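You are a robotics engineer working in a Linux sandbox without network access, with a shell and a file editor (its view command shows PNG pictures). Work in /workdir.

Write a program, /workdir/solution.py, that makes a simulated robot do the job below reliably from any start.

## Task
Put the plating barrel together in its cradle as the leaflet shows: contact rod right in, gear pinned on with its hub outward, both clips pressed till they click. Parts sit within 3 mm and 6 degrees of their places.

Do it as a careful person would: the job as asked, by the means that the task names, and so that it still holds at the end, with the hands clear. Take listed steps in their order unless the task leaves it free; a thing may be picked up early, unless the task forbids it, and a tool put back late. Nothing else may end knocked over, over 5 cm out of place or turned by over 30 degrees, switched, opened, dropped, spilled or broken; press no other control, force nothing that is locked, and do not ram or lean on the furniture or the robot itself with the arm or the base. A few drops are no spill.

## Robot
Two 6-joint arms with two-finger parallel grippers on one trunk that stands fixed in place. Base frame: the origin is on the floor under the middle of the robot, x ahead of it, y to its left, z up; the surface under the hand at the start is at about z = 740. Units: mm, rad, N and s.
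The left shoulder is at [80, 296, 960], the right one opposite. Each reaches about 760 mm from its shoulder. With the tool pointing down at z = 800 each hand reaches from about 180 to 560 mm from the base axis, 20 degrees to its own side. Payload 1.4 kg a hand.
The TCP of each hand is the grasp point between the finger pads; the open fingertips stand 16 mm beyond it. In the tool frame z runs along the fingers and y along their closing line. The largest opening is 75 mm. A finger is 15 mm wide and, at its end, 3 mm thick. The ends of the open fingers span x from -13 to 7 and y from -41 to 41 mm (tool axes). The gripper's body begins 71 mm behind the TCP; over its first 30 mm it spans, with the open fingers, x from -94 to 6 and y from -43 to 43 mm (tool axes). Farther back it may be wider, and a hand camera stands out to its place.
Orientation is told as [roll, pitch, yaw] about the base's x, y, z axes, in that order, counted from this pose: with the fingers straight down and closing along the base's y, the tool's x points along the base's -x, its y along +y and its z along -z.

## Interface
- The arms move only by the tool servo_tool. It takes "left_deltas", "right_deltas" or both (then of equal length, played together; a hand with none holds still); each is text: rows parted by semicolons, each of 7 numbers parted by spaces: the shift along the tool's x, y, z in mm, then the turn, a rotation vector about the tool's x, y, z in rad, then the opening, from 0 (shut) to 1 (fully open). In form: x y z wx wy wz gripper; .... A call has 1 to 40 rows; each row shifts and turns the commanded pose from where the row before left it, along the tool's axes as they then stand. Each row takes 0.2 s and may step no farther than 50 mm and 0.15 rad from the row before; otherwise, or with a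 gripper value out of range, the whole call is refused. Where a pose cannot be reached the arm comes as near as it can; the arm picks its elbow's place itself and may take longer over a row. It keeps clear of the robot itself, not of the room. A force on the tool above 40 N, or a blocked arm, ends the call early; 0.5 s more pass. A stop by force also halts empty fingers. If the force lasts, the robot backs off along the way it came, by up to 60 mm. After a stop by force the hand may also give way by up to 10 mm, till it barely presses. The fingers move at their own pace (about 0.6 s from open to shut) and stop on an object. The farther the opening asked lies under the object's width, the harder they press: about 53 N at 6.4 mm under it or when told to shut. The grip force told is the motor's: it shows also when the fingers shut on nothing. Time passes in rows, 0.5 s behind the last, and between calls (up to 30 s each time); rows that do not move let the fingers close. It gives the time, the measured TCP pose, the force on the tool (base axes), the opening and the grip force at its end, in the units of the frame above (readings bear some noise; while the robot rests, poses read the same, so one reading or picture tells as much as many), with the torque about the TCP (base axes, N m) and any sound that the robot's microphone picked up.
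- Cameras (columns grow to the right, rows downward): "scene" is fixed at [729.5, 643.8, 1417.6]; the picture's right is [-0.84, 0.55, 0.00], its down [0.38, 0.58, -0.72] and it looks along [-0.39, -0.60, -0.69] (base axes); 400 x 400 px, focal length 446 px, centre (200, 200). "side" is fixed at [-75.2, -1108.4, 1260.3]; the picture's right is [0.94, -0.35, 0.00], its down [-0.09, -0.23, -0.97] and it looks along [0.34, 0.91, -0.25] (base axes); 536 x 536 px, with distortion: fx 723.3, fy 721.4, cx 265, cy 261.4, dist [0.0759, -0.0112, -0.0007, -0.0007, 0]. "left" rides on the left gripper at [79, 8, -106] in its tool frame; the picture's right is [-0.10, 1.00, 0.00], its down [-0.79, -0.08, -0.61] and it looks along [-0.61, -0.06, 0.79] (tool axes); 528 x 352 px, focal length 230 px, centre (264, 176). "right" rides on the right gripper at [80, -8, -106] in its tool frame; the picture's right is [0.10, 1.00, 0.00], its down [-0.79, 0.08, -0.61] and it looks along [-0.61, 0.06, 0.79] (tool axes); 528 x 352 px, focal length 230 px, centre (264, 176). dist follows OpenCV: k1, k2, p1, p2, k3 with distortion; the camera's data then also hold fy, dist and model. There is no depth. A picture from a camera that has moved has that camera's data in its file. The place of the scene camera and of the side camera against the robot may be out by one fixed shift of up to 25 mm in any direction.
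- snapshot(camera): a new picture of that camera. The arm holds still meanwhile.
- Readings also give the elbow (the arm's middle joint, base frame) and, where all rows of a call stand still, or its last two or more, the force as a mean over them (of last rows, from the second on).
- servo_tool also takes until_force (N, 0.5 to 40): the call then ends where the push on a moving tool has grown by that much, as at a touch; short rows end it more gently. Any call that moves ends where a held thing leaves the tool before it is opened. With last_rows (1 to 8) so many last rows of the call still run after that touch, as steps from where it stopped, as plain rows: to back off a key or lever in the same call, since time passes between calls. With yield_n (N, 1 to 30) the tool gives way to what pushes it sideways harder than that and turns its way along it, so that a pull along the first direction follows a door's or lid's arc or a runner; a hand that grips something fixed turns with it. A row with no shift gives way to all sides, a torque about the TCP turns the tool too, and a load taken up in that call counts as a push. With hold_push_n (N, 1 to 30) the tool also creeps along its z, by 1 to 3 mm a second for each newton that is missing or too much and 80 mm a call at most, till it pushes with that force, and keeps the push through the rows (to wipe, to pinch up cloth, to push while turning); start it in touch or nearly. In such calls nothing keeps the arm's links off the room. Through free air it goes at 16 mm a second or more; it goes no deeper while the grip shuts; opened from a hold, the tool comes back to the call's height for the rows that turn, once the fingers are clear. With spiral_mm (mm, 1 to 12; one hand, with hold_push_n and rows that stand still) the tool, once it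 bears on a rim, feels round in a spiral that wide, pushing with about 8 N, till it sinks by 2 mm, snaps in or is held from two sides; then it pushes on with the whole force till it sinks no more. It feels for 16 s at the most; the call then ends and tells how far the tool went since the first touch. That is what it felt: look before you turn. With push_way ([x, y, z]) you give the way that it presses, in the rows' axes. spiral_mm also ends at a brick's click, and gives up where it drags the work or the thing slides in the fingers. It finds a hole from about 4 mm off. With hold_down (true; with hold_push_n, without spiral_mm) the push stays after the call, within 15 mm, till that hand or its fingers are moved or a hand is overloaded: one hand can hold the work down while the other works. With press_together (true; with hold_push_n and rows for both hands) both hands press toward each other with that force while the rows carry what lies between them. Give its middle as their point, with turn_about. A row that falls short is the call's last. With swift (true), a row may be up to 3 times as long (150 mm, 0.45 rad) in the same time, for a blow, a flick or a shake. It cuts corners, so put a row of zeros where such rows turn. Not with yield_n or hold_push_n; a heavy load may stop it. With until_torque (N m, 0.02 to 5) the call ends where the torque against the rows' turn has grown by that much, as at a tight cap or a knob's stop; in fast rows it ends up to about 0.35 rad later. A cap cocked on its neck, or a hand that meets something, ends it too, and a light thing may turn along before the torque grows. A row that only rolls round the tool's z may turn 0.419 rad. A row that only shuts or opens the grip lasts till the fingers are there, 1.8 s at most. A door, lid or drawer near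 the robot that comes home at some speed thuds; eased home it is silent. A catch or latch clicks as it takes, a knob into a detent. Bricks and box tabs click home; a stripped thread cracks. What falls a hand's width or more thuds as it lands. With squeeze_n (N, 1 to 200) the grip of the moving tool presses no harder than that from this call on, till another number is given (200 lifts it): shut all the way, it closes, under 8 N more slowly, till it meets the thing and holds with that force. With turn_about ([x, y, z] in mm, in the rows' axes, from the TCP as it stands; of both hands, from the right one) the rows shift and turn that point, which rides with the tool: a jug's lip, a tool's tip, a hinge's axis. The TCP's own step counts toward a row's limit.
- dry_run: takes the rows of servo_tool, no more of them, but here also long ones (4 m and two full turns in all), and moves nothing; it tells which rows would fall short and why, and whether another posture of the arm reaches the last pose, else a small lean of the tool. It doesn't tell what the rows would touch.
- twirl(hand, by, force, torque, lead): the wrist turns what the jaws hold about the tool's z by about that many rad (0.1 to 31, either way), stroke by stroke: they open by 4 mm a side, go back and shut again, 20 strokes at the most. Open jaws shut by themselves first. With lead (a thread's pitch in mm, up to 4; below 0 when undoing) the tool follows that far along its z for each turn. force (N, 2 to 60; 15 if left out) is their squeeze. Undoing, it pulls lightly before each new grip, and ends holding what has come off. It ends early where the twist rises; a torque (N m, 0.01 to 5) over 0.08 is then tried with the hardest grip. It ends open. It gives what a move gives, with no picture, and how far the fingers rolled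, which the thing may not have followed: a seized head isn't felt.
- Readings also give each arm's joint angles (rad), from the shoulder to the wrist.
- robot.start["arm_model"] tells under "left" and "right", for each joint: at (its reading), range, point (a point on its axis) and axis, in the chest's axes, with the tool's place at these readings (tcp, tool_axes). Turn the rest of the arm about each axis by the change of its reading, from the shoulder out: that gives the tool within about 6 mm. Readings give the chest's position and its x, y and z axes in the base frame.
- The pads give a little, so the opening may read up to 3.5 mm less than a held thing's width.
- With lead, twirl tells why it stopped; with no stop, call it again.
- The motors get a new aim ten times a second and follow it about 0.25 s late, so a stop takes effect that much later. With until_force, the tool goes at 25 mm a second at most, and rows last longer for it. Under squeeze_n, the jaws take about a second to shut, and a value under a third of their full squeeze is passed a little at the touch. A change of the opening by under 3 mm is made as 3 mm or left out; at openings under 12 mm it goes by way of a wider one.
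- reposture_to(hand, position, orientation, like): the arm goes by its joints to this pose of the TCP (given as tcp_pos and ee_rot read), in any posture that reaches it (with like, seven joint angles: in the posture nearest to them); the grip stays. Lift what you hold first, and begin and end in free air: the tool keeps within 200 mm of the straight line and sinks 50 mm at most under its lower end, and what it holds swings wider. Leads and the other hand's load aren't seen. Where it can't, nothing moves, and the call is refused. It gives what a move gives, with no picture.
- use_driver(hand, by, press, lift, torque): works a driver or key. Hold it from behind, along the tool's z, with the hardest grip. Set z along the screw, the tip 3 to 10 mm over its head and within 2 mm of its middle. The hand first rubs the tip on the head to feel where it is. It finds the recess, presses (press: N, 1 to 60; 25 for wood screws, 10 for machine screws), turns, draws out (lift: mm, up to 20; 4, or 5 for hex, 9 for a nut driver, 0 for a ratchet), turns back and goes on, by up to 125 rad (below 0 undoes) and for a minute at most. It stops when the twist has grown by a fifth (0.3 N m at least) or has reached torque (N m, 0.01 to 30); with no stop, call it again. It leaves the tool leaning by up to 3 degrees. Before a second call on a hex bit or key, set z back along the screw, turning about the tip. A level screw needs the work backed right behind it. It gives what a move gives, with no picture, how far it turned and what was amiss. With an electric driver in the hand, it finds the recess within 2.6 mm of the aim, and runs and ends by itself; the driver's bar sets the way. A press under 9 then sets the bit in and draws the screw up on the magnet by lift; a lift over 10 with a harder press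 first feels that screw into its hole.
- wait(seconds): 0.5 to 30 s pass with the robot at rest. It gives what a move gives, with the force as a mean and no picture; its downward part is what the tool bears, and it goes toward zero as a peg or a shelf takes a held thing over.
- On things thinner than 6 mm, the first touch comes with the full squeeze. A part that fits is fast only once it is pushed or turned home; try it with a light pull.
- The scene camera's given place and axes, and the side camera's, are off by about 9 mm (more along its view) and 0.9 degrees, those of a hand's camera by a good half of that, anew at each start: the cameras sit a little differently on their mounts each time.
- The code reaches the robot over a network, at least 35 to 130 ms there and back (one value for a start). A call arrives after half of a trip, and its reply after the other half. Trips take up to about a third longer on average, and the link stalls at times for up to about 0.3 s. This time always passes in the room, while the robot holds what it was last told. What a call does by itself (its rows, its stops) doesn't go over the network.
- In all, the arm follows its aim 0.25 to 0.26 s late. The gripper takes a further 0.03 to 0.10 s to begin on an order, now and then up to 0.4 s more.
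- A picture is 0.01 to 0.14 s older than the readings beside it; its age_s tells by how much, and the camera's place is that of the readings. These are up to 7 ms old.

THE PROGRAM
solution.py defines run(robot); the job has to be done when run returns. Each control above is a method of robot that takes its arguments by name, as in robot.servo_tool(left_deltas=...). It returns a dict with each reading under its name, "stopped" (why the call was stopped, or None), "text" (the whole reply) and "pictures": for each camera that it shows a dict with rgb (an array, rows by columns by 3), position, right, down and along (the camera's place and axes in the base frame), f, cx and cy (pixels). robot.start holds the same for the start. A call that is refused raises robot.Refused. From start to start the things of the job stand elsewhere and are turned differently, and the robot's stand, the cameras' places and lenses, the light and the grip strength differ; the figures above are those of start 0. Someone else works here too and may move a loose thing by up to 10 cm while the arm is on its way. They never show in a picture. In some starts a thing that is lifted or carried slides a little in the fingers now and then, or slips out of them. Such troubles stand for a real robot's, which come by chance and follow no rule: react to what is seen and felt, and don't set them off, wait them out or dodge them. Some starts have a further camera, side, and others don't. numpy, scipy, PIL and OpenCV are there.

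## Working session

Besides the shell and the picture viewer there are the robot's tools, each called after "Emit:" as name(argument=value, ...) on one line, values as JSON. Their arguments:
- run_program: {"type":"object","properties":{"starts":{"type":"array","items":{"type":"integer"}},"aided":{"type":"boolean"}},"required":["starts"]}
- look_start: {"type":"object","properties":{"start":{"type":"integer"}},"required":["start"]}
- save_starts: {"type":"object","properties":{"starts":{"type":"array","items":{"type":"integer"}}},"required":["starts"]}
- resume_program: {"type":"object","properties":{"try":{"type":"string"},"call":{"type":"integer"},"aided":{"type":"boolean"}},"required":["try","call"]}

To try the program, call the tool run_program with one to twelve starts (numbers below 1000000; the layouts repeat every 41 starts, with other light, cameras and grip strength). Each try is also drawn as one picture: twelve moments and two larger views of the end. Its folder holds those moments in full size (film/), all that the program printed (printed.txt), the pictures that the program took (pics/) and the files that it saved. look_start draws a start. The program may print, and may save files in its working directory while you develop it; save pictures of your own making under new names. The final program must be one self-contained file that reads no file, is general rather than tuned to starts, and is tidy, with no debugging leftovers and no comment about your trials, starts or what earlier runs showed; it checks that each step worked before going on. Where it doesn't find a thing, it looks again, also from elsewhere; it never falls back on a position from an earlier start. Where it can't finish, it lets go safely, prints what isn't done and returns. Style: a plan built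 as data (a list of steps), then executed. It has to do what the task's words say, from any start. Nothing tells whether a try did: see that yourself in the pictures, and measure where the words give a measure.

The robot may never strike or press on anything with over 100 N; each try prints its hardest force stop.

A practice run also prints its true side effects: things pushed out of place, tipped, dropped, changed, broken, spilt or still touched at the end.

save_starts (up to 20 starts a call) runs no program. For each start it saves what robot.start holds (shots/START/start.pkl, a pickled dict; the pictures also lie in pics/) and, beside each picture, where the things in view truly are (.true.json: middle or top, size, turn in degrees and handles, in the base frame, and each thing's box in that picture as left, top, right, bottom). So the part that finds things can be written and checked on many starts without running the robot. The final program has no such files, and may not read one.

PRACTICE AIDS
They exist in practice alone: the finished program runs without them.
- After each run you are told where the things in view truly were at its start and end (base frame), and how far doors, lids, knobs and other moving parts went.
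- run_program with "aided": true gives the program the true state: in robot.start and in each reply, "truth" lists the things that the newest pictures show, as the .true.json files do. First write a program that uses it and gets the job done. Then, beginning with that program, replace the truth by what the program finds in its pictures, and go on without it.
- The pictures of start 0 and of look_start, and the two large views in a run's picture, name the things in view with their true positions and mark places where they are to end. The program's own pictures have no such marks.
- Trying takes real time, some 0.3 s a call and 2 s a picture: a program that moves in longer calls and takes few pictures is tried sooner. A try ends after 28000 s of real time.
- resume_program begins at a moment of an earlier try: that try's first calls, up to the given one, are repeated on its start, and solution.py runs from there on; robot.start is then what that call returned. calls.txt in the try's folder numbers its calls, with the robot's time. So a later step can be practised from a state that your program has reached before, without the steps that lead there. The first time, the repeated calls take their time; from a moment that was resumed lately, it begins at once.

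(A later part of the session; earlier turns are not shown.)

```bash
cd /workdir && sed -n '/STEP 5/,$p' runs/016_start25/trace.txt | cut -c1-330
```

```text
360  650s STEP 5 clip at the gear's end
362  656s locate clip 0.46 [-27 -288 -53] [-4.2  0.7  0.4]
362  656s choose right direct merit 1.2 width 14 lean 30 spot cpu 56
364  666s  pregrasp q 0.50 [0.7 0.8 -0.0][-0.2 0.3 1.0] [-4.4  1.7  0.4]
371  673s  lower 1.4 miss [-0.9 1.1 -1.4] F [-0 -0 2]
372  674s  grip 0 -> 13.0
376  682s   move 25:23.6[-1.7 -0.3]F2 x2 aside [0.0 0.0 0.0] trim [1.8 -0.0 -0.6]
377  682s  held 0.39 tip [-0.1 0.3 -0.3] turn [-0.1 0.5 0.5] w 13.0 
377  682s  drum 0.61/63 ribs -0.8 mouth [3.1 -1.7 1.6] [0.1 0.0 -0.1]
377  682s  measured True ERR [1.3 0.7 -1.6]
380  686s   move 19:18.3[0.2 0.7]F1 x3 aside [0.0 0.0 0.0] trim [3.2 -0.2 -2.2]
381  686s  drum 0.55/51 ribs -0.7 mouth [2.6 -0.9 0.6] [0.2 0.0 0.1]
386  691s   move 17:21.8[3.2 1.7]F-0 x5 aside [0.0 0.0 0.0] trim [2.4 -0.7 0.6]
387  692s  advance False 15:21.0[2.5 0.6]F2
389  694s   move 26:27.5[-0.7 -0.8]F-2 x2 aside [0.0 1.4 0.0] trim [-0.3 -1.4 0.6]
397  702s  advance False 24:26.6[-1.4 -1.4]F1 21:25.8[-1.6 -0.8]F-0 19:22.5[-1.3 -0.7]F1 16:19.5[0.6 -0.3]F1 14:18.5[0.9 -0.1]F2 11:12.4[-1.5 -0.7]F-0 9:12.4[0.3 -0.8]F1 6:12.4[1.4 0.3]F2
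399  704s   move 18:19.5[0.7 0.6]F-2 x2 aside [0.0 2.8 0.0] trim [0.1 0.0 0.6]
406  711s  advance True 15:17.7[-0.3 -0.4]F0 13:17.5[-0.1 0.3]F-0 10:14.6[-1.8 -0.9]F1 8:12.7[-0.6 -0.4]F-0 5:10.3[1.8 0.5]F-2 3:5.6[-0.9 -1.0]F1 0:2.4[-0.5 -1.0]F1
407  711s  held 0.44 tip [0.2 0.6 -0.1] turn [-0.1 0.2 0.0] w 13.0 
407  711s  drum 0.62/110 ribs -0.6 mouth [0.6 0.3 0.8] [0.1 -0.5 -0.1]
407  711s  measured True ERR [1.5 1.3 -1.7]
409  714s  advance True 2:1.9[0.3 -0.5]F1
417  721s  push False 4:3.5[0.3 -0.4]F1 -2:-0.3[0.6 -0.5]F2 -6:-1.2[0.5 -0.6]F5 -9:-1.8[1.0 -0.4]F9 -12:-2.9[1.1 -0.8]F10 -16:-3.4[1.1 -1.0]F15 -20:-4.3[1.1 -1.7]F16 -23:-5.2[1.5 -2.0]F20 -26:-5.8[1.2 -1.9]F23
419  724s   move 6:8.4[0.7 0.9]F1 x2 aside [0.0 4.2 0.0] trim [-0.2 0.4 0.6]
422  727s  advance True 3:6.6[0.3 0.1]F1 0:5.1[0.4 0.0]F2 -2:2.6[0.6 0.2]F2
423  727s  held 0.43 tip [0.1 0.1 -0.0] turn [-0.1 0.2 -0.2] w 13.0 
423  727s  drum 0.57/107 ribs 0.3 mouth [0.8 1.4 0.6] [0.2 -0.1 0.1]
423  727s  measured True ERR [1.3 0.5 -1.3]
428  732s  advance True 2:3.9[-0.1 -0.9]F1 -1:1.5[0.6 -0.8]F1
435  739s  push False 4:4.4[-0.1 -0.4]F-1 -4:-0.2[0.5 -0.7]F4 -8:-1.0[0.6 -0.4]F9 -12:-1.6[0.9 -0.7]F15 -15:-2.6[0.7 0.1]F15 -18:-4.0[1.7 -0.3]F19 -22:-4.9[2.2 -0.2]F22 -26:-5.5[2.1 -0.1]F25
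437  742s   move 6:4.9[0.7 0.9]F-0 x2 aside [0.0 1.4 0.0] trim [-1.2 -1.7 -3.6]
439  744s  advance True 3:4.6[0.5 1.1]F1 0:2.7[1.1 0.3]F2
440  744s  held 0.48 tip [-0.8 0.1 -0.5] turn [-0.1 0.0 -0.1] w 13.0 
440  744s  drum 0.48/104 ribs 0.9 mouth [0.3 -0.4 -0.3] [0.3 -0.2 -0.6]
440  744s  measured True ERR [3.0 0.7 -0.7]
446  750s  advance False 2:7.9[-0.7 -0.3]F1
454  758s  push False 4:8.8[-0.7 -0.3]F2 -2:4.5[-0.3 -0.1]F2 -6:0.7[0.2 0.5]F2 -9:-0.5[0.4 -0.5]F10 -12:-1.5[0.4 -0.3]F12 -16:-2.1[0.6 -0.8]F13 -20:-3.0[0.6 -0.8]F15 -23:-3.8[1.7 -1.6]F21 -26:-5.0[1.6 -2.1]F25
456  760s   move 6:9.9[-1.4 -0.8]F-0 x2 aside [1.4 2.8 0.0] trim [-3.8 -2.5 -2.4]
460  764s  advance True 3:8.0[-1.3 -0.6]F2 0:5.1[-0.7 -1.1]F2 -2:4.1[-0.3 -0.7]F2 -4:1.7[-0.4 -1.2]F1
461  764s  held 0.42 tip [0.0 0.0 -0.1] turn [-0.0 -0.0 -0.1] w 13.0 
461  764s  drum 0.49/123 ribs 0.7 mouth [-0.5 -1.0 -0.8] [0.3 0.1 -0.8]
461  764s  measured True ERR [2.8 0.3 -0.8]
468  772s  advance True 2:2.8[0.0 0.5]F2 -1:0.5[0.2 -0.2]F6
474  777s  push False 4:4.4[0.3 0.3]F3 -4:-0.5[-0.1 0.5]F7 -8:-1.2[-0.3 0.1]F13 -12:-2.0[0.2 -0.5]F15 -15:-2.7[0.7 -1.0]F20 -18:-3.7[1.3 -1.3]F22 -22:-4.5[1.2 -1.1]F26
476  780s   move 6:3.8[2.0 0.5]F0 x2 aside [-1.4 2.8 0.0] trim [-5.2 -1.4 -7.4]
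476  780s  advance True 
477  780s  held 0.44 tip [-0.1 0.0 0.1] turn [-0.1 -0.1 0.1] w 13.0 
477  780s  drum 0.43/148 ribs 0.4 mouth [-2.0 1.3 0.5] [0.5 -0.5 -0.5]
477  780s  measured True ERR [3.1 1.0 -0.5]
484  787s  advance True -0:3.3[0.3 0.3]F2 -3:1.5[1.3 -0.2]F2
491  794s  push False 4:6.1[-1.3 0.3]F1 -6:-0.8[2.6 -0.8]F4 -10:-1.7[3.5 -0.9]F8 -13:-2.8[3.4 -1.2]F13 -17:-3.2[3.2 -0.8]F15 -20:-4.2[3.3 -1.1]F20 -24:-5.1[3.7 -1.1]F23 -27:-6.0[3.9 -1.8]F25
492  795s   move 21:20.7[0.3 0.1]F-2 x1 aside [-1.4 2.8 0.0] trim [0.0 0.0 0.0]
494  798s   move 25:26.9[0.2 1.3]F-2 x2 aside [0.0 0.0 0.0] trim [0.7 -0.6 0.4]
495  798s  held 0.43 tip [0.0 -0.5 0.1] turn [-0.1 0.1 -0.3] w 13.0 
495  798s  drum 0.56/55 ribs 0.6 mouth [1.3 -0.1 0.9] [0.2 0.2 -0.7]
495  798s  measured True ERR [2.5 0.0 -0.7]
497  805s  drum 0.61/112 ribs 0.7 mouth [-2.6 -1.1 0.1] [-0.1 -0.2 -1.4]
500  818s  drum 0.47/153 ribs 0.6 mouth [-2.0 -0.7 -1.4] [0.2 -0.1 -0.7]
501  825s  watch 0.68/61[0.0 0.9 0.4] 0.36/79[-0.9 0.3 0.3] tip [-1.6 0.1 2.2] turn [0.1 1.4 -0.0] ERR [0.3 0.1 -0.5]
504  828s   move 17:17.5[0.1 -0.4]F1 x3 aside [0.0 0.0 0.0] trim [2.6 -2.2 -4.8]
509  832s  advance True 15:15.5[-0.0 -0.6]F2 12:13.5[-0.7 -0.2]F1 10:7.5[-1.0 0.2]F1 7:5.0[-0.9 -0.1]F0 5:1.7[-0.7 -0.4]F1
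510  832s  held 0.32 tip [1.1 0.3 0.6] turn [0.1 -0.4 -0.0] w 13.0 
510  832s  drum 0.56/111 ribs 1.1 mouth [0.2 0.3 0.4] [0.3 -0.2 -0.8]
510  832s  measured True ERR [0.9 -0.2 -0.3]
514  837s  advance True 2:1.1[0.1 -0.1]F3
521  844s  push False 4:3.7[0.3 0.4]F1 -2:0.1[-0.0 0.2]F7 -6:-0.7[0.7 -0.3]F10 -9:-1.4[1.2 -0.5]F13 -12:-2.3[1.0 -0.9]F16 -16:-3.1[1.0 -1.0]F19 -20:-3.7[1.1 -1.2]F23 -23:-4.4[1.2 -1.4]F26
523  846s   move 6:5.6[1.4 0.1]F-1 x2 aside [0.0 1.4 0.0] trim [0.9 -2.2 -3.9]
524  847s  advance True 3:2.9[0.4 -0.3]F2
525  847s  held 0.35 tip [0.0 0.1 -0.0] turn [0.0 0.0 -0.3] w 13.0 
525  847s  drum 0.59/99 ribs 1.2 mouth [0.6 1.0 0.1] [0.4 0.0 -0.3]
525  847s  measured True ERR [0.8 0.6 0.1]
529  852s  advance True 2:2.4[-0.4 -0.9]F1 -1:1.4[-0.0 -0.9]F8
534  856s  push False 4:3.7[-0.4 -0.4]F1 -4:0.4[-0.1 -0.9]F7 -8:-0.5[0.0 -0.8]F10 -12:-1.3[0.5 -0.8]F14 -15:-1.9[0.5 -0.9]F20 -18:-2.8[0.5 -0.9]F23
536  859s   move 6:6.2[0.3 0.9]F-0 x2 aside [0.0 -1.4 0.0] trim [0.4 -3.3 -4.9]
537  860s  advance True 3:3.6[-0.1 -0.2]F2
538  860s  held 0.37 tip [-0.2 0.1 -0.1] turn [0.1 -0.0 -0.3] w 13.0 
538  860s  drum 0.55/106 ribs 1.5 mouth [0.5 -0.1 0.1] [0.3 -0.0 -0.8]
538  860s  measured True ERR [1.1 -0.4 -0.2]
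545  867s  advance True 2:3.1[0.0 0.5]F2 -1:2.1[0.3 0.4]F3 -4:1.7[0.8 0.3]F6
551  873s  push False 4:3.9[0.2 0.5]F-1 -7:0.7[1.2 0.4]F10 -10:-0.2[1.4 0.2]F14 -14:-2.0[1.7 -0.1]F13 -18:-2.8[1.5 -0.2]F19 -21:-3.5[0.8 -0.1]F23 -24:-4.0[1.2 -0.2]F26
553  876s   move 6:8.2[0.3 -0.5]F-1 x2 aside [1.4 0.0 0.0] trim [0.4 -3.1 -3.2]
556  878s  advance True 3:6.6[0.2 -0.9]F2 0:4.1[-1.2 -1.5]F1 -2:1.9[-1.2 -0.7]F4
557  878s  held 0.33 tip [0.2 -0.2 -0.0] turn [0.1 0.3 -0.0] w 13.0 
557  878s  drum 0.56/110 ribs 1.6 mouth [0.4 0.0 -0.8] [0.4 0.1 -0.6]
557  878s  measured True ERR [0.3 -0.8 0.7]
563  885s  advance True 2:2.5[-0.6 -0.1]F3 -1:1.6[-0.8 -0.2]F7
569  891s  push False 4:4.1[-0.6 0.3]F1 -4:0.9[-0.6 -0.4]F9 -8:0.2[-0.0 -0.4]F12 -12:-1.1[-0.1 -0.6]F16 -15:-1.4[-0.0 -0.6]F19 -18:-2.1[-0.1 -0.5]F22 -22:-3.2[0.1 -1.0]F26
571  893s   move 6:4.7[1.2 0.6]F0 x2 aside [-1.4 0.0 0.0] trim [-0.0 -2.3 -3.0]
572  894s  advance True 3:2.8[0.6 0.4]F3
573  894s  held 0.33 tip [0.1 0.0 -0.1] turn [-0.0 0.1 -0.2] w 13.0 
573  894s  drum 0.56/119 ribs 1.6 mouth [-0.4 1.0 0.5] [0.4 -0.1 -0.7]
573  894s  measured True ERR [0.9 0.3 0.6]
581  903s  advance True 0:2.7[0.6 -0.1]F-0 -2:2.2[1.0 -0.5]F0 -5:1.6[1.0 -0.8]F4
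587  908s  push False 4:5.5[0.7 0.3]F-1 -8:0.6[1.9 -1.4]F8 -12:-0.4[2.3 -1.7]F9 -15:-1.5[2.0 -2.0]F14 -19:-2.7[2.1 -2.0]F18 -22:-3.3[2.2 -2.5]F20 -26:-4.2[2.1 -2.4]F24
589  911s   move 6:9.2[-1.3 -1.3]F-0 x2 aside [1.4 1.4 0.0] trim [-1.5 -3.0 -1.0]
592  914s  advance True 3:7.3[-1.2 -1.7]F-1 -0:5.9[-1.3 -1.9]F3 -3:3.7[-1.4 -0.7]F2
593  914s  held 0.38 tip [0.2 0.1 -0.2] turn [0.0 0.3 -0.3] w 13.0 
593  914s  drum 0.52/105 ribs 1.3 mouth [-0.2 0.3 -0.7] [0.4 0.1 -0.6]
593  914s  measured True ERR [0.7 -0.2 0.9]
600  921s  advance True 2:2.5[0.1 0.3]F7 -1:1.6[0.1 0.5]F9
605  926s  push False 4:3.0[-0.2 0.2]F4 -4:1.2[-0.5 0.3]F12 -8:0.2[-0.0 -0.0]F13 -12:-0.7[-0.1 -0.1]F19 -15:-1.5[-0.1 0.0]F21 -18:-2.3[0.2 -0.4]F24
607  928s   move 6:3.1[1.3 1.2]F0 x2 aside [-1.4 -1.4 0.0] trim [-1.8 -2.5 -5.4]
607  928s  advance True 
608  928s  held 0.35 tip [0.1 0.0 0.0] turn [0.1 -0.0 -0.2] w 13.0 
608  928s  drum 0.52/112 ribs 1.2 mouth [-0.4 0.3 0.7] [0.3 -0.2 -0.9]
608  928s  measured True ERR [0.9 0.7 0.6]
616  937s  advance True 1:4.2[0.3 -0.1]F1 -1:3.9[0.5 -0.1]F1 -4:1.2[0.5 -1.3]F3
622  942s  push False 4:4.5[0.5 0.3]F-2 -7:0.3[0.9 -1.6]F9 -11:-0.6[1.4 -2.5]F11 -14:-1.2[1.2 -2.2]F14 -18:-2.2[1.5 -2.3]F18 -21:-2.9[2.0 -2.7]F20 -25:-3.8[2.2 -2.9]F24
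624  945s   move 6:9.0[0.4 -1.8]F-2 x2 aside [-1.4 1.4 0.0] trim [-5.3 -4.2 -2.4]
626  947s  advance False 3:7.5[-0.1 -1.1]F1 0:6.3[-0.2 -0.8]F3
628  949s   move 6:8.3[-1.0 -0.7]F-1 x2 aside [1.4 -1.4 0.0] trim [-4.3 -3.7 -2.4]
631  952s  advance True 3:7.1[-1.2 -0.9]F2 -0:4.3[-0.9 -1.5]F2 -3:2.4[-0.9 -1.0]F1
632  952s  held 0.42 tip [-0.2 -0.0 0.0] turn [-0.1 -0.1 0.1] w 13.0 
632  952s  drum 0.51/102 ribs -0.3 mouth [-0.3 -2.2 -0.6] [0.4 -0.0 -0.6]
632  952s  measured True ERR [1.6 2.1 -0.2]
636  956s  advance False 1:3.6[-0.5 -0.7]F4 -1:2.9[-0.2 -0.4]F6 -4:2.3[1.3 -0.6]F8
642  962s  push False 4:4.5[-0.3 -0.2]F2 -7:1.7[1.7 -0.6]F11 -11:1.1[1.7 -0.3]F13 -14:0.0[1.7 -0.5]F15 -18:-0.8[1.4 -0.8]F19 -21:-1.9[1.4 -0.7]F22 -25:-2.4[1.5 -0.8]F25
643  964s   move 21:22.6[2.2 1.9]F-3 x1 aside [1.4 -1.4 0.0] trim [0.0 0.0 0.0]
645  966s   move 25:26.0[1.3 1.2]F0 x2 aside [0.0 0.0 0.0] trim [-0.8 -1.0 0.6]
646  966s  held 0.34 tip [-0.1 -0.0 0.0] turn [0.1 -0.1 0.1] w 13.0 
646  966s  drum 0.47/42 ribs -0.5 mouth [1.7 -1.4 1.4] [0.1 0.1 0.4]
646  966s  measured True ERR [0.2 1.4 -0.0]
648  972s  drum 0.64/40 ribs -0.3 mouth [-0.3 -2.0 1.3] [-0.1 0.1 0.2]
650  978s  drum 0.63/128 ribs -0.4 mouth [-0.4 -3.0 -0.0] [-0.2 -0.3 -0.1]
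651  984s  watch 0.45/85[-0.3 0.9 0.3] 0.36/65[-0.8 0.4 0.3] tip [-1.6 -0.3 0.9] turn [0.1 1.8 -0.1] ERR [0.1 1.0 -0.2]
654  987s   move 17:17.4[-0.3 0.4]F-1 x3 aside [0.0 0.0 0.0] trim [2.5 -1.5 2.0]
661  994s  advance True 15:16.3[0.6 0.3]F1 12:15.5[1.2 1.0]F1 10:11.0[-1.0 -0.0]F1 7:10.2[0.0 0.2]F1 5:7.6[-0.5 -0.0]F1 2:5.6[-0.0 -0.7]F1 -0:3.8[0.3 -1.4]F1
662  994s  held 0.41 tip [0.2 0.1 -0.0] turn [-0.0 0.3 -0.2] w 13.0 
662  994s  drum 0.49/85 ribs -0.4 mouth [1.4 -2.7 1.2] [-0.3 -0.0 0.0]
662  994s  measured True ERR [0.4 1.1 -0.5]
669 1001s  advance True 2:2.6[-0.5 -0.1]F1 -1:1.7[-0.1 -1.0]F4
676 1008s  push False 4:2.9[-0.2 -0.3]F-3 -4:0.7[-0.2 -1.1]F8 -8:-0.3[0.1 -1.6]F11 -12:-1.2[0.3 -1.9]F11 -15:-1.7[0.4 -2.5]F15 -18:-2.7[0.6 -2.4]F19 -22:-3.6[0.7 -2.2]F22 -26:-4.4[1.1 -2.4]F24
678 1011s   move 6:7.4[1.3 0.4]F0 x2 aside [0.0 1.4 0.0] trim [0.5 -1.2 0.3]
681 1014s  advance True 3:4.7[0.4 -0.6]F1 0:4.2[0.4 -0.5]F-0 -2:1.2[0.1 -0.3]F2
682 1014s  held 0.38 tip [-0.0 -0.1 -0.1] turn [-0.1 0.5 0.0] w 13.0 
682 1014s  drum 0.57/86 ribs 0.0 mouth [1.7 -2.2 0.8] [0.2 -0.2 -0.1]
682 1014s  measured True ERR [-0.2 0.6 0.7]
688 1020s  advance True 2:1.9[-0.5 -0.3]F0
695 1027s  push False 4:4.3[-0.2 -0.2]F0 -2:1.2[-0.5 0.0]F5 -6:0.3[-0.6 -0.1]F7 -9:-0.6[0.1 -0.3]F9 -12:-1.3[0.5 -0.5]F14 -16:-1.7[1.1 -1.0]F16 -20:-2.8[0.9 -1.0]F20 -23:-3.9[0.8 -1.1]F23
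697 1029s   move 6:7.2[0.4 0.3]F-1 x2 aside [0.0 -1.4 0.0] trim [-0.1 -1.2 -1.7]
700 1032s  advance True 2:5.7[-0.3 -0.0]F1 -0:4.8[-0.1 -0.7]F2 -3:3.2[-0.1 -0.7]F3
701 1032s  held 0.36 tip [0.0 0.0 0.1] turn [-0.0 0.1 0.1] w 13.0 
701 1032s  drum 0.52/83 ribs -0.4 mouth [1.1 -2.7 0.8] [-0.3 0.0 -0.4]
701 1032s  measured True ERR [0.4 1.4 -0.9]
706 1037s  advance True 1:1.9[-0.8 0.1]F1
713 1044s  push False 4:4.5[-0.5 -0.1]F2 -2:0.6[0.4 -0.5]F7 -6:-0.1[0.8 -1.4]F11 -9:-1.2[1.0 -1.9]F11 -13:-1.8[1.3 -1.9]F15 -16:-2.8[1.0 -1.9]F21 -20:-3.5[1.1 -1.6]F23 -23:-4.8[1.2 -2.0]F27
714 1046s   move 6:4.4[0.1 -0.6]F-2 x1 aside [1.4 0.0 0.0] trim [-0.1 -1.5 -6.9]
716 1048s  advance True 3:4.0[-0.0 -0.8]F1 0:2.0[-0.7 -1.5]F1
717 1048s  held 0.39 tip [-0.3 0.0 0.2] turn [-0.1 -0.2 0.2] w 13.0 
717 1048s  drum 0.51/88 ribs -0.2 mouth [0.8 -2.8 0.5] [-0.3 -0.0 -0.4]
717 1048s  measured True ERR [1.2 0.7 -0.7]
722 1053s  advance True 2:2.5[-0.3 -0.2]F1 -1:1.7[0.6 -0.6]F5
728 1059s  push False 4:3.8[0.2 0.0]F1 -4:0.8[0.6 -0.7]F9 -8:-0.1[1.6 -0.0]F12 -12:-1.0[1.5 0.3]F14 -15:-1.9[1.2 0.5]F17 -18:-2.5[1.5 0.4]F21 -22:-3.4[1.2 0.6]F24
730 1061s   move 6:5.8[1.4 0.6]F1 x2 aside [-1.4 0.0 0.0] trim [-1.8 -1.4 -6.0]
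731 1062s  advance True 3:2.9[0.8 0.8]F1
732 1062s  held 0.41 tip [-0.2 0.0 0.2] turn [-0.0 -0.2 0.1] w 13.0 
732 1062s  drum 0.50/91 ribs 1.3 mouth [-0.0 -1.3 0.4] [0.4 -0.1 -0.3]
732 1062s  measured True ERR [0.4 -0.6 -0.0]
740 1070s  advance True 2:3.9[1.3 0.0]F-1 -1:3.5[0.8 0.4]F0 -4:1.8[0.6 0.9]F4
746 1076s  push False 4:4.1[1.0 0.4]F-1 -7:0.9[1.7 1.0]F7 -10:0.2[2.8 0.5]F10 -14:-0.9[3.5 0.5]F14 -18:-2.1[4.1 0.1]F18 -21:-2.9[3.6 -0.1]F20 -24:-3.8[3.7 -0.6]F24
748 1079s   move 6:7.5[-1.7 -0.4]F-1 x2 aside [1.4 1.4 0.0] trim [-3.5 -2.6 -5.5]
750 1081s  advance True 3:4.9[-1.2 -0.8]F1 0:3.5[-1.4 -0.2]F1
751 1081s  held 0.45 tip [-0.1 0.1 0.1] turn [-0.1 0.0 0.0] w 13.0 
751 1081s  drum 0.48/95 ribs 1.3 mouth [-0.5 -0.2 -0.3] [0.3 -0.0 -0.4]
751 1081s  measured True ERR [0.8 0.2 0.1]
758 1088s  advance True 2:3.5[-1.2 -0.5]F0 -1:1.3[-1.3 -0.8]F1
763 1093s  push False 4:4.1[-1.1 -0.3]F-1 -4:0.3[-1.2 -0.6]F9 -8:-0.1[0.0 -1.3]F13 -12:-0.8[1.2 -1.7]F16 -15:-1.9[1.8 -2.4]F20 -18:-2.7[2.1 -2.8]F23
765 1095s   move 6:3.0[2.4 0.2]F-1 x2 aside [-1.4 -1.4 0.0] trim [-1.3 -2.2 -6.0]
765 1095s  advance True 
766 1095s  held 0.46 tip [-0.1 -0.0 0.1] turn [-0.0 0.0 0.1] w 13.0 
766 1095s  drum 0.49/96 ribs 1.6 mouth [-0.3 -0.8 0.9] [0.4 -0.3 -0.6]
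766 1095s  measured True ERR [0.8 -0.5 -0.2]
774 1104s  advance True 1:4.1[0.2 0.8]F0 -1:2.4[1.1 0.9]F1 -4:1.0[1.5 1.1]F1
780 1109s  push False 4:4.9[0.3 0.1]F-1 -7:0.0[1.6 1.0]F7 -11:-1.3[1.8 0.4]F10 -14:-1.8[2.0 0.2]F11 -18:-2.6[3.9 0.0]F16 -21:-3.4[3.6 -0.2]F18 -25:-4.1[4.0 -0.5]F23
782 1112s   move 6:9.3[0.4 -0.9]F-1 x2 aside [-1.4 1.4 0.0] trim [-3.9 -4.1 -4.0]
785 1115s  advance True 3:7.1[-0.4 -0.8]F2 -0:5.9[-0.3 -0.7]F3 -3:3.2[0.7 -0.0]F3
786 1115s  held 0.46 tip [-0.0 0.1 0.0] turn [-0.0 0.1 -0.1] w 13.0 
786 1115s  drum 0.42/109 ribs 0.5 mouth [-1.7 0.7 -1.1] [0.3 0.2 -0.2]
786 1115s  measured True ERR [0.6 1.0 0.2]
793 1122s  advance True 2:2.6[1.4 0.1]F2 -1:1.4[1.7 -0.2]F4
799 1128s  push False 4:4.3[1.5 -0.1]F2 -4:0.4[1.7 0.0]F10 -8:-0.3[1.7 -0.1]F13 -12:-0.9[2.0 -0.5]F16 -15:-1.6[2.8 -1.5]F19 -18:-2.5[2.8 -1.0]F21 -22:-4.0[3.0 -1.6]F25
801 1130s   move 6:4.0[-0.7 1.2]F-1 x2 aside [1.4 -1.4 0.0] trim [-6.5 -3.7 -9.0]
802 1131s  advance True 3:2.2[-0.0 0.7]F5
803 1131s  held 0.45 tip [-0.0 -0.0 0.1] turn [-0.0 0.0 0.0] w 13.0 
803 1131s  drum 0.48/111 ribs 0.8 mouth [-1.2 -0.3 -0.6] [0.4 -0.1 -0.5]
803 1131s  measured True ERR [2.0 0.3 -0.4]
809 1138s  advance True 2:3.1[-0.3 0.2]F-2 -1:1.7[-0.4 0.8]F3
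815 1143s  push False 4:3.5[-0.2 0.4]F-3 -4:1.1[-0.2 0.9]F4 -8:-0.1[0.1 -0.1]F12 -12:-1.1[0.4 -0.2]F15 -15:-1.7[0.6 -0.3]F17 -18:-2.8[1.0 -0.5]F21 -22:-3.3[1.2 -0.5]F24
< truncated lines 189-290 >
...13 -12:-0.7[-0.2 -0.5]F20 -15:-1.4[-0.5 -0.4]F21 -18:-2.4[-0.5 -0.5]F26
1063 1417s   move 6:4.2[0.1 1.4]F-1 x2 aside [0.0 -1.4 0.0] trim [5.9 0.5 -3.1]
1064 1418s  advance True 3:3.3[-0.1 0.8]F1
1065 1418s  held 0.45 tip [-0.0 -0.0 0.0] turn [0.0 0.0 -0.0] w 13.0 
1065 1418s  drum 0.52/113 ribs 1.3 mouth [2.4 -0.1 0.4] [-0.0 -0.2 -0.1]
1065 1418s  measured True ERR [-1.3 -0.8 0.4]
1071 1424s  advance True 2:2.9[-0.2 0.3]F7 -1:2.4[-0.2 0.2]F9 -4:1.4[-0.6 0.6]F9
1076 1429s  push False 4:3.5[-0.1 0.5]F2 -7:0.8[-0.4 0.4]F12 -10:-0.2[-0.7 -0.0]F17 -14:-0.7[-0.8 -0.0]F20 -18:-1.6[-0.6 -0.1]F21 -21:-2.5[-0.5 -0.5]F26
1078 1432s   move 6:3.9[-1.1 -0.9]F-1 x2 aside [1.4 0.0 0.0] trim [7.0 0.3 -2.1]
1078 1432s  advance True 
1079 1432s  held 0.44 tip [0.0 0.0 0.0] turn [0.1 0.1 -0.1] w 13.0 
1079 1432s  drum 0.57/113 ribs 1.0 mouth [2.7 -0.2 1.2] [-0.3 0.1 -0.5]
1079 1432s  measured True ERR [-0.9 -0.7 -0.0]
1084 1437s  advance True 2:3.5[-0.7 -0.6]F2 -1:2.0[-1.0 -0.8]F8
1089 1442s  push False 4:4.4[-0.3 -0.5]F0 -4:1.2[-1.1 -0.8]F9 -8:0.5[-1.3 -0.9]F15 -12:-0.8[-1.6 -0.9]F15 -15:-1.5[-1.9 -1.0]F21 -18:-2.4[-1.9 -0.8]F24
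1091 1444s   move 6:5.8[1.4 -0.1]F2 x2 aside [-1.4 0.0 0.0] trim [7.7 1.8 -0.5]
1093 1446s  advance True 3:5.0[1.0 0.3]F2 0:2.2[0.7 -0.3]F5
1094 1446s  held 0.43 tip [0.0 0.0 0.0] turn [0.0 0.1 -0.1] w 13.0 
1094 1446s  drum 0.56/114 ribs 0.9 mouth [2.0 0.1 1.0] [-0.4 -0.1 -0.2]
1094 1446s  measured True ERR [0.0 -0.5 -0.6]
1103 1456s  advance True 2:3.3[1.0 -0.3]F3 -1:2.6[1.0 -0.5]F5 -4:2.1[0.9 -0.5]F6 -6:1.6[1.1 -0.9]F8
1108 1460s  push False 4:3.6[1.1 -0.1]F1 -10:0.7[1.0 -0.5]F13 -13:-0.1[0.9 -0.4]F16 -16:-1.2[0.7 -0.7]F19 -20:-1.8[0.8 -1.1]F22 -24:-2.7[1.0 -1.0]F25
1110 1463s   move 6:9.1[-0.2 -1.1]F-1 x2 aside [1.4 1.4 0.0] trim [5.6 1.6 1.2]
1112 1465s  advance True 3:7.5[-0.7 -1.0]F2 0:3.3[-1.2 -1.6]F2
1113 1465s  held 0.40 tip [0.0 0.0 0.0] turn [-0.0 0.0 -0.1] w 13.0 
1113 1465s  drum 0.53/112 ribs 1.2 mouth [2.6 0.1 0.4] [-0.0 -0.2 -0.1]
1113 1465s  measured True ERR [-0.3 -1.1 -0.1]
1121 1473s  advance True 2:2.8[-1.5 -1.2]F8 -1:2.4[-1.9 -0.9]F9 -4:1.6[-1.4 -1.5]F12
1125 1477s  push False 4:3.5[-1.4 -1.3]F5 -7:0.7[-2.0 -1.4]F13 -10:-0.2[-2.1 -1.4]F19 -14:-0.8[-1.9 -1.8]F21 -18:-1.5[-2.1 -1.8]F24
1127 1479s   move 6:5.4[1.8 1.2]F-1 x2 aside [-1.4 -1.4 0.0] trim [7.5 4.4 -0.8]
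1129 1481s  advance True 3:4.4[1.1 1.0]F1 0:2.9[1.1 0.9]F3
1130 1481s  held 0.40 tip [-0.1 0.1 0.1] turn [0.0 -0.1 -0.2] w 13.0 
1130 1481s  drum 0.59/112 ribs 0.4 mouth [2.4 -0.8 0.3] [-0.1 -0.1 -0.1]
1130 1481s  measured True ERR [-0.1 -0.5 0.0]
1137 1488s  advance False -0:2.9[0.8 -0.9]F6 -3:2.2[0.8 -1.1]F9
1142 1493s  push False 4:6.5[0.9 1.0]F1 -6:1.5[0.8 -1.1]F11 -10:0.9[0.6 -1.2]F13 -13:-0.1[0.8 -1.1]F18 -17:-0.9[0.7 -1.4]F21 -20:-1.8[0.6 -1.5]F24
1144 1496s   move 6:7.6[1.0 -0.9]F-2 x2 aside [-1.4 1.4 0.0] trim [3.0 2.9 -0.5]
1146 1498s  advance True 3:7.3[1.0 -1.0]F1 -0:3.9[0.3 -1.2]F2
1147 1498s  held 0.42 tip [-0.0 0.0 0.0] turn [-0.0 -0.0 -0.1] w 13.0 
1147 1498s  drum 0.53/113 ribs 0.7 mouth [1.1 1.4 0.6] [-0.3 -0.1 -0.3]
1147 1498s  measured True ERR [0.3 -0.8 -0.4]
1153 1504s  advance True 2:2.8[-0.1 -0.2]F6 -1:2.0[0.4 -0.1]F3
1158 1509s  push False 4:3.3[-0.2 0.0]F3 -4:1.4[0.7 -0.3]F11 -8:0.5[0.5 -0.6]F14 -12:-0.2[0.5 -0.7]F16 -15:-1.0[1.2 -1.5]F20 -18:-1.9[1.3 -2.4]F23
1160 1512s   move 6:6.0[0.3 0.5]F-0 x2 aside [1.4 -1.4 0.0] trim [2.0 3.2 -2.6]
1162 1514s  advance True 3:5.3[-0.2 0.3]F2 0:3.0[-0.8 -0.8]F2
1163 1514s  held 0.41 tip [-0.0 0.0 0.0] turn [-0.0 -0.0 -0.1] w 13.0 
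1163 1514s  drum 0.59/115 ribs 1.0 mouth [1.6 0.3 0.4] [-0.3 -0.1 -0.3]
1163 1514s  measured True ERR [-0.0 -1.1 0.1]
1170 1521s  advance True 2:2.5[-1.3 0.7]F3 -1:1.8[-0.9 0.3]F9
1175 1526s  push False 4:3.0[-0.8 0.2]F-1 -4:1.0[-1.0 0.3]F12 -8:0.3[-1.2 0.2]F16 -12:-0.6[-1.1 0.2]F19 -15:-1.4[-1.0 0.1]F22 -18:-2.1[-1.0 -0.1]F25
1176 1527s   move 21:24.4[-0.5 -1.7]F-2 x1 aside [1.4 -1.4 0.0] trim [0.0 0.0 0.0]
1178 1530s   move 25:27.4[-0.6 -0.6]F-2 x2 aside [0.0 0.0 0.0] trim [0.7 1.2 -1.8]
1179 1530s  held 0.36 tip [0.2 -0.3 -0.0] turn [-0.1 0.4 -0.0] w 13.0 
1179 1530s  drum 0.49/49 ribs 1.0 mouth [1.2 2.4 0.0] [-0.0 0.1 0.2]
1179 1530s  measured True ERR [-1.3 -1.0 -0.2]
1181 1536s  drum 0.64/53 ribs 2.0 mouth [-0.8 0.8 0.7] [-0.0 -0.3 -0.4]
1183 1541s  drum 0.58/88 ribs 1.1 mouth [1.7 1.9 0.7] [-0.1 -0.0 0.1]
1184 1546s  watch 0.64/70[-0.2 0.9 0.3] 0.56/68[-0.6 0.7 0.3] tip [1.2 0.1 -0.8] turn [0.4 -0.4 -0.0] ERR [-0.2 -1.0 -0.1]
1189 1551s   move 17:17.3[0.0 0.5]F-0 x5 aside [0.0 0.0 0.0] trim [2.5 3.0 -2.1]
1195 1557s  advance True 15:14.5[-1.9 -1.0]F-0 12:12.6[0.4 -0.9]F1 10:8.2[-0.5 -1.6]F0 7:6.3[-0.3 -1.5]F1 5:4.5[0.2 -1.8]F1 2:2.9[0.7 -1.8]F2
1196 1557s  held 0.43 tip [0.0 0.3 -0.2] turn [0.1 0.0 -0.1] w 13.0 
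1196 1557s  drum 0.60/113 ribs 0.9 mouth [1.6 0.5 0.9] [-0.1 -0.1 -0.2]
1196 1557s  measured True ERR [0.5 -0.5 -0.7]
1204 1565s  advance True 2:3.0[-0.2 0.3]F-0 -1:2.4[-0.2 0.3]F4 -4:1.6[0.1 -0.4]F0
1210 1571s  push False 4:3.6[0.7 0.5]F-2 -7:1.1[0.1 -0.1]F6 -10:0.3[0.4 -0.4]F12 -14:-0.9[0.5 -0.5]F15 -18:-1.6[0.7 -0.8]F18 -21:-2.3[0.6 -0.8]F21 -24:-2.8[0.7 -0.6]F24
1212 1574s   move 6:8.9[0.7 -0.7]F-1 x2 aside [0.0 1.4 0.0] trim [0.7 4.9 0.4]
1214 1576s  advance False 3:7.5[0.3 -0.1]F-0 0:6.9[-0.2 -0.7]F1
1216 1578s   move 6:6.9[0.1 0.1]F0 x2 aside [0.0 -1.4 0.0] trim [0.1 4.9 0.5]
1218 1580s  advance True 3:4.4[-0.0 -0.3]F1 0:2.6[0.3 0.0]F2
1219 1580s  held 0.43 tip [-0.0 0.0 -0.1] turn [0.1 -0.1 -0.1] w 13.0 
1219 1580s  drum 0.59/119 ribs 1.0 mouth [1.1 -0.3 1.6] [-0.2 0.0 -0.6]
1219 1580s  measured True ERR [0.6 -0.5 -1.0]
1226 1587s  advance True 2:3.1[-0.2 -0.5]F1 -1:1.6[-0.2 0.0]F2
1233 1594s  push False 4:4.2[-0.5 -0.0]F2 -4:0.1[0.0 -0.1]F9 -8:-0.7[-0.1 -0.0]F13 -12:-1.7[0.1 -0.2]F16 -15:-2.4[0.4 0.0]F15 -18:-3.0[0.1 -0.2]F22 -22:-3.6[0.3 -0.3]F23 -26:-5.5[0.1 -0.4]F26
1234 1595s   move 6:8.4[0.3 -0.3]F-1 x1 aside [1.4 0.0 0.0] trim [0.7 4.8 -3.5]
1236 1597s  advance True 3:6.4[-0.2 -0.6]F2 0:3.7[-1.5 -1.5]F2
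1237 1597s  held 0.37 tip [0.1 -0.0 -0.1] turn [0.0 0.1 -0.2] w 13.0 
1237 1597s  drum 0.51/122 ribs 1.2 mouth [0.7 -1.3 0.2] [0.3 -1.1 -0.3]
1237 1597s  measured True ERR [1.4 -0.5 -0.8]
1242 1603s  advance True 1:3.9[-0.4 -0.1]F0 -1:1.9[-1.0 0.0]F8
1247 1608s  push False 4:4.6[-0.2 -0.2]F-3 -5:1.3[-0.8 -0.8]F11 -8:0.6[-0.7 -0.2]F10 -12:-0.1[-0.6 -0.6]F16 -15:-0.9[-0.9 -0.7]F19 -19:-1.8[-0.8 -0.7]F23
1249 1610s   move 6:3.9[1.1 -0.6]F-0 x2 aside [-1.4 0.0 0.0] trim [0.6 6.1 -2.6]
1249 1610s  advance True 
1250 1610s  held 0.44 tip [0.0 -0.0 -0.1] turn [-0.0 -0.0 -0.1] w 13.0 
1250 1610s  drum 0.58/118 ribs 1.3 mouth [0.8 -0.5 1.0] [0.2 -0.1 -0.5]
1250 1610s  measured True ERR [0.3 -0.4 0.1]
1256 1617s  advance True 2:2.0[-0.3 -0.0]F5
1263 1623s  push False 4:3.0[-0.3 -0.5]F1 -2:1.0[-0.3 -0.0]F8 -6:0.1[-0.8 0.3]F11 -9:-0.4[0.0 -0.6]F14 -12:-1.3[-0.0 -0.8]F18 -16:-2.2[0.2 -0.6]F18 -20:-2.8[0.8 -0.8]F23 -23:-3.7[0.3 -1.1]F26
1265 1626s   move 6:6.4[-0.4 0.4]F-1 x2 aside [1.4 1.4 0.0] trim [-0.2 6.6 -5.0]
1267 1628s  advance True 3:4.2[-0.4 0.0]F-1 0:1.5[-2.0 -0.8]F6
1268 1628s  held 0.46 tip [0.1 0.1 -0.1] turn [0.0 0.1 -0.1] w 13.0 
1268 1628s  drum 0.57/122 ribs 0.7 mouth [0.4 -0.5 -0.4] [0.4 0.0 -0.7]
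1268 1628s  measured True ERR [-0.1 -0.2 -0.0]
1276 1636s  advance True 2:2.6[-0.5 -0.8]F7 -1:2.2[-0.3 -0.8]F6 -4:1.3[-0.5 -0.9]F11
1280 1640s  push False 4:3.4[-1.1 0.2]F-0 -7:0.7[-0.6 0.0]F15 -10:-0.4[-0.6 -0.4]F18 -14:-1.0[-0.4 -0.9]F20 -18:-2.0[-0.8 -0.3]F25
1282 1643s   move 6:4.4[1.9 1.1]F2 x2 aside [-1.4 -1.4 0.0] trim [1.4 6.5 -5.5]
1283 1644s  advance True 3:4.0[2.0 0.8]F4
1284 1644s  held 0.44 tip [0.0 0.0 -0.1] turn [0.1 -0.0 -0.1] w 13.0 
1284 1644s  drum 0.56/115 ribs -0.4 mouth [1.3 -1.6 0.4] [0.2 -0.1 -0.3]
1284 1644s  measured True ERR [0.5 1.4 0.2]
1291 1651s  advance True 2:3.4[-0.2 0.0]F2 -1:2.1[-0.4 -0.6]F8 -4:1.8[-0.5 -0.5]F8
1296 1656s  push False 4:4.4[0.1 -0.1]F-1 -7:1.0[-0.5 -0.9]F11 -10:0.2[-0.1 -1.4]F14 -14:-1.2[0.2 -1.3]F19 -18:-1.8[0.4 -1.5]F21 -21:-2.5[0.3 -1.4]F25
1298 1658s   move 6:7.7[-0.8 -2.7]F-1 x2 aside [-1.4 1.4 0.0] trim [-0.2 6.4 -4.6]
1300 1660s  advance True 3:6.1[-0.7 -3.2]F2 0:2.5[-1.0 -2.2]F1
1301 1660s  held 0.46 tip [0.1 -0.1 -0.1] turn [-0.0 0.2 0.0] w 13.0 
1301 1660s  drum 0.51/128 ribs -0.0 mouth [-0.3 -0.5 -0.5] [0.4 0.0 -0.8]
1301 1660s  measured True ERR [0.2 1.2 0.4]
1307 1667s  advance True 2:3.3[0.2 0.5]F7 -1:2.3[0.3 0.4]F9 -4:1.9[0.4 0.2]F10
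1312 1672s  push False 4:4.2[-0.3 0.3]F1 -7:1.4[0.3 0.3]F11 -10:0.5[0.9 -0.5]F16 -14:-0.3[1.0 -1.2]F20 -18:-1.1[1.3 -1.7]F22 -21:-2.0[1.2 -1.5]F26
1314 1674s   move 6:6.1[-0.2 -0.3]F-1 x2 aside [1.4 -1.4 0.0] trim [0.9 8.1 -5.3]
1316 1676s  advance True 3:4.7[-0.6 -0.4]F1 0:3.0[-1.5 -0.9]F4
1317 1676s  held 0.48 tip [0.1 0.0 -0.1] turn [-0.1 0.1 0.0] w 13.0 
1317 1676s  drum 0.55/125 ribs 0.9 mouth [0.4 -0.8 -0.8] [0.3 0.0 -0.9]
1317 1676s  measured True ERR [0.3 0.9 0.3]
1325 1684s  advance False 2:3.6[-0.1 -0.2]F5 -1:2.8[-0.1 0.3]F9 -4:2.3[-0.1 0.1]F10
1329 1688s  push False 4:3.9[-0.2 -0.3]F0 -7:1.6[0.0 0.3]F14 -10:0.9[-0.1 0.3]F16 -14:-0.2[-0.2 -0.1]F21 -18:-0.8[0.1 0.0]F24
1331 1691s   move 6:6.1[1.1 -0.8]F-1 x2 aside [0.0 2.8 0.0] trim [3.8 8.1 -5.0]
1333 1693s  advance True 3:4.1[0.2 -1.6]F2 0:3.2[0.5 -1.6]F7
1334 1693s  held 0.44 tip [-0.0 0.0 -0.1] turn [-0.1 -0.1 -0.0] w 13.2 
1334 1693s  drum 0.56/115 ribs 1.4 mouth [1.2 1.3 -0.4] [0.1 -0.0 0.1]
1334 1693s  measured True ERR [-0.3 -0.8 -0.1]
1342 1701s  advance False 2:3.3[-0.1 -2.3]F6 -1:2.6[0.3 -2.8]F10 -4:2.1[0.4 -3.0]F12
1346 1705s  push False 4:3.7[0.0 -2.4]F4 -7:0.9[0.5 -3.3]F14 -10:0.4[0.5 -3.4]F19 -14:-0.3[0.5 -3.6]F20 -18:-1.0[0.4 -3.9]F24
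1348 1708s   move 6:5.1[1.4 0.9]F0 x2 aside [0.0 -2.8 0.0] trim [3.4 8.2 -4.6]
1349 1709s  advance True 3:3.9[1.0 0.2]F4
1350 1709s  held 0.43 tip [0.1 0.0 -0.0] turn [-0.0 0.1 -0.0] w 13.0 
1350 1709s  drum 0.60/114 ribs 0.7 mouth [1.7 -0.7 1.1] [-0.3 -0.0 -0.3]
1350 1709s  measured True ERR [0.3 0.2 -0.6]
1354 1713s  advance True 2:2.2[-0.3 -0.9]F2 -1:1.2[-0.3 -1.6]F2
1360 1719s  push False 4:4.1[0.5 0.5]F-1 -4:0.3[0.1 -1.6]F8 -8:-0.6[-0.1 -1.2]F12 -12:-1.0[0.1 -1.6]F16 -15:-2.1[0.1 -1.5]F20 -18:-2.9[0.3 -1.6]F21 -22:-3.9[0.5 -1.5]F24
1362 1722s   move 6:6.3[-1.5 -1.6]F-0 x2 aside [2.8 0.0 0.0] trim [3.8 9.0 -4.1]
1364 1723s  advance True 3:4.4[-1.5 -1.9]F-1 0:2.1[-2.4 -2.4]F1
1365 1723s  held 0.43 tip [-0.0 -0.0 -0.1] turn [-0.0 0.3 0.0] w 13.2 
1365 1723s  drum 0.53/114 ribs 1.0 mouth [1.6 0.4 0.2] [0.2 -0.2 0.0]
1365 1723s  measured True ERR [-0.3 -0.4 -0.0]
1372 1731s  advance True 2:3.0[-1.3 -3.9]F3 -1:2.0[-1.5 -4.0]F8
1377 1736s  push False 4:3.5[-1.3 -4.0]F3 -4:1.3[-1.3 -4.4]F11 -8:0.2[-1.2 -4.1]F15 -12:-0.7[-1.3 -4.3]F17 -15:-1.1[-1.1 -4.3]F17 -18:-2.2[-1.3 -4.6]F24
1379 1738s   move 6:4.3[3.0 -1.9]F1 x2 aside [-2.8 0.0 0.0] trim [6.5 9.0 -2.3]
1380 1739s  advance True 3:3.8[2.8 -1.7]F3
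1381 1739s  held 0.38 tip [-0.0 0.1 0.1] turn [0.0 -0.3 -0.1] w 13.2 
1381 1739s  drum 0.59/118 ribs 1.0 mouth [1.2 1.8 0.8] [0.2 -0.1 0.1]
1381 1739s  measured True ERR [-0.7 -0.2 0.1]
1388 1747s  advance True 1:2.1[0.3 -1.4]F2 -1:1.8[0.7 -1.1]F6
1394 1752s  push False 4:4.9[1.1 -0.8]F2 -5:0.7[0.8 -1.1]F11 -8:0.1[1.0 -1.7]F14 -12:-1.0[1.1 -1.4]F15 -15:-1.4[1.6 -2.8]F20 -19:-2.2[1.8 -2.8]F22 -22:-2.9[2.0 -2.9]F25
1395 1754s   move 21:23.3[-2.2 -9.5]F-2 x1 aside [-2.8 0.0 0.0] trim [0.0 0.0 0.0]
1395 1754s TROUBLE Trouble('the clip would not go in')
1397 1757s put away
1399 1762s  held 0.48 tip [0.1 -0.1 -0.1] turn [-0.0 0.7 0.3] w 13.0 
1409 1772s  lower 3.7 miss [-0.5 3.9 -3.7] F [-1 1 1]
1411 1774s  grip 33 -> 33.0
1415 1781s locate clip 0.38 [-28 -283 -50] [-5.2  2.6  2.5]
1415 1781s choose right direct merit 0.8 width 14 lean 30 spot cpu 101
1417 1791s  pregrasp q 0.33 [-2.1 -2.2 -0.2][-0.0 0.3 -0.1] [-5.  -0.4  2.3]
1424 1798s  lower 0.3 miss [-0.3 -0.3 -0.3] F [-0 -1 2]
1425 1799s  grip 0 -> 13.0
1429 1807s   move 25:23.9[0.0 0.1]F-0 x2 aside [0.0 0.0 0.0] trim [0.3 -0.4 2.7]
1430 1807s  held 0.43 tip [0.6 0.1 0.1] turn [-0.3 0.4 0.1] w 13.0 
1430 1807s  drum 0.56/58 ribs -0.2 mouth [1.1 -0.6 1.2] [0.3 0.0 -0.7]
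1430 1807s  measured True ERR [-1.3 0.8 1.4]
1433 1811s   move 19:20.5[0.4 0.1]F0 x3 aside [0.0 0.0 0.0] trim [0.3 -0.6 4.5]
1434 1811s  drum 0.52/51 ribs -0.0 mouth [1.1 -0.7 1.2] [0.3 0.0 -0.8]
1438 1815s   move 17:17.1[0.3 -0.1]F0 x4 aside [0.0 0.0 0.0] trim [-0.3 -1.1 3.9]
1443 1820s  advance False 15:14.9[0.3 -0.7]F1 12:13.3[0.1 -0.4]F3 10:12.8[-0.0 -0.1]F4 7:12.9[3.9 1.4]F-0 5:12.4[3.1 1.9]F8
1445 1822s   move 18:23.7[0.8 0.8]F-1 x2 aside [0.0 1.4 0.0] trim [-3.3 -1.4 3.9]
1450 1827s  advance False 15:20.7[-1.2 -0.2]F2 13:18.4[1.1 -0.1]F-1 10:14.3[-1.8 -0.7]F2 8:13.5[-0.4 -1.1]F2 5:11.7[-0.4 -0.4]F4
1452 1829s   move 18:18.1[-0.1 0.5]F-0 x2 aside [0.0 -1.4 0.0] trim [-3.4 -1.3 3.9]
1459 1836s  advance True 15:16.7[-2.5 -1.0]F1 13:13.0[-1.6 -0.9]F-1 10:12.0[-0.7 -0.2]F-1 8:10.1[0.1 -0.9]F1 5:8.5[-0.3 -0.6]F0 3:5.4[-1.1 -0.5]F1 0:2.1[-0.7 0.4]F1
1460 1836s  held 0.38 tip [-0.1 0.2 0.1] turn [0.1 -0.0 0.1] w 13.0 
1460 1836s  drum 0.49/121 ribs 0.9 mouth [1.2 -1.4 1.0] [0.3 -0.6 -0.4]
1460 1836s  measured True ERR [-0.7 -1.2 1.3]
1466 1842s  advance True 2:1.8[0.3 0.0]F1
1472 1848s  push True 4:2.8[0.2 0.2]F-1 -2:1.3[0.3 0.0]F3 -6:0.3[0.1 0.1]F7 -9:-0.3[-0.1 0.2]F10 -12:-1.3[0.2 -0.2]F13 -16:-2.3[0.2 -0.2]F12 -20:-3.8[-0.2 -0.2]F19*
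1474 1850s  grip 33 -> 33.0
1475 1852s STEP 6 clip at the rod's end
1477 1860s locate clip 0.40 [-17 -231 -53] [-3.5  1.6  0.4]
1477 1860s choose right direct merit 0.4 width 14 lean 47 spot cpu 104
1479 1867s  pregrasp q 0.50 [-1.9 1.1 0.1][-0.1 0.2 0.4] [-3.5 -0.5  0.5]
1486 1874s  lower 0.7 miss [0.4 0.0 -0.7] F [-3 0 1]
1487 1876s  grip 0 -> 13.0
1491 1886s   move 25:22.1[0.7 -0.2]F0 x2 aside [0.0 0.0 0.0] trim [-1.4 0.9 1.4]
1492 1886s  held 0.38 tip [4.3 -0.0 1.0] turn [0.3 3.8 0.3] w 13.0 DOUBT
1492 1886s  drum 0.59/46 ribs 0.3 mouth [1.5 0.9 1.9] [-0.0 0.2 0.0]
1492 1886s  measured False ERR [-3.9 -1.1 -2.7]
1494 1893s  drum 0.49/98 ribs 1.2 mouth [-0.8 -0.8 1.5] [-0.1 0.0 -0.3]
1496 1898s  drum 0.65/88 ribs 0.8 mouth [0.9 0.7 0.3] [-0.1 -0.1 0.1]
1497 1903s  watch 0.60/82[-0.1 0.9 0.4] 0.57/89[-0.4 0.9 0.3] tip [4.5 0.3 2.8] turn [0.5 -4.9 0.2] ERR [0.3 -1.9 -0.9]
1501 1907s   move 17:17.2[0.2 0.4]F0 x4 aside [0.0 0.0 0.0] trim [-4.9 -1.1 -2.5]
1506 1912s  advance True 15:13.2[-1.7 -1.4]F0 12:11.7[-2.0 -1.5]F-0 10:8.4[-1.1 -0.7]F1 7:6.9[-0.5 -0.3]F1 4:3.9[0.2 0.3]F1
1507 1912s  held 0.33 tip [0.3 -0.0 0.1] turn [0.1 -0.2 0.2] w 13.0 
1507 1912s  drum 0.57/52 ribs 0.3 mouth [1.2 -0.0 0.2] [-0.2 0.2 0.0]
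1507 1912s  measured True ERR [0.3 -1.4 -0.6]
1509 1915s  advance True 2:1.2[0.2 0.6]F2
1514 1920s  push True 4:3.4[0.1 0.4]F1 -2:0.2[1.4 0.2]F8 -6:-0.8[2.2 -0.8]F10 -9:-1.4[2.0 -0.8]F10 -12:-2.7[2.4 -1.0]F16 -16:-3.8[1.9 -1.6]F17*
1516 1922s  grip 33 -> 33.0
```

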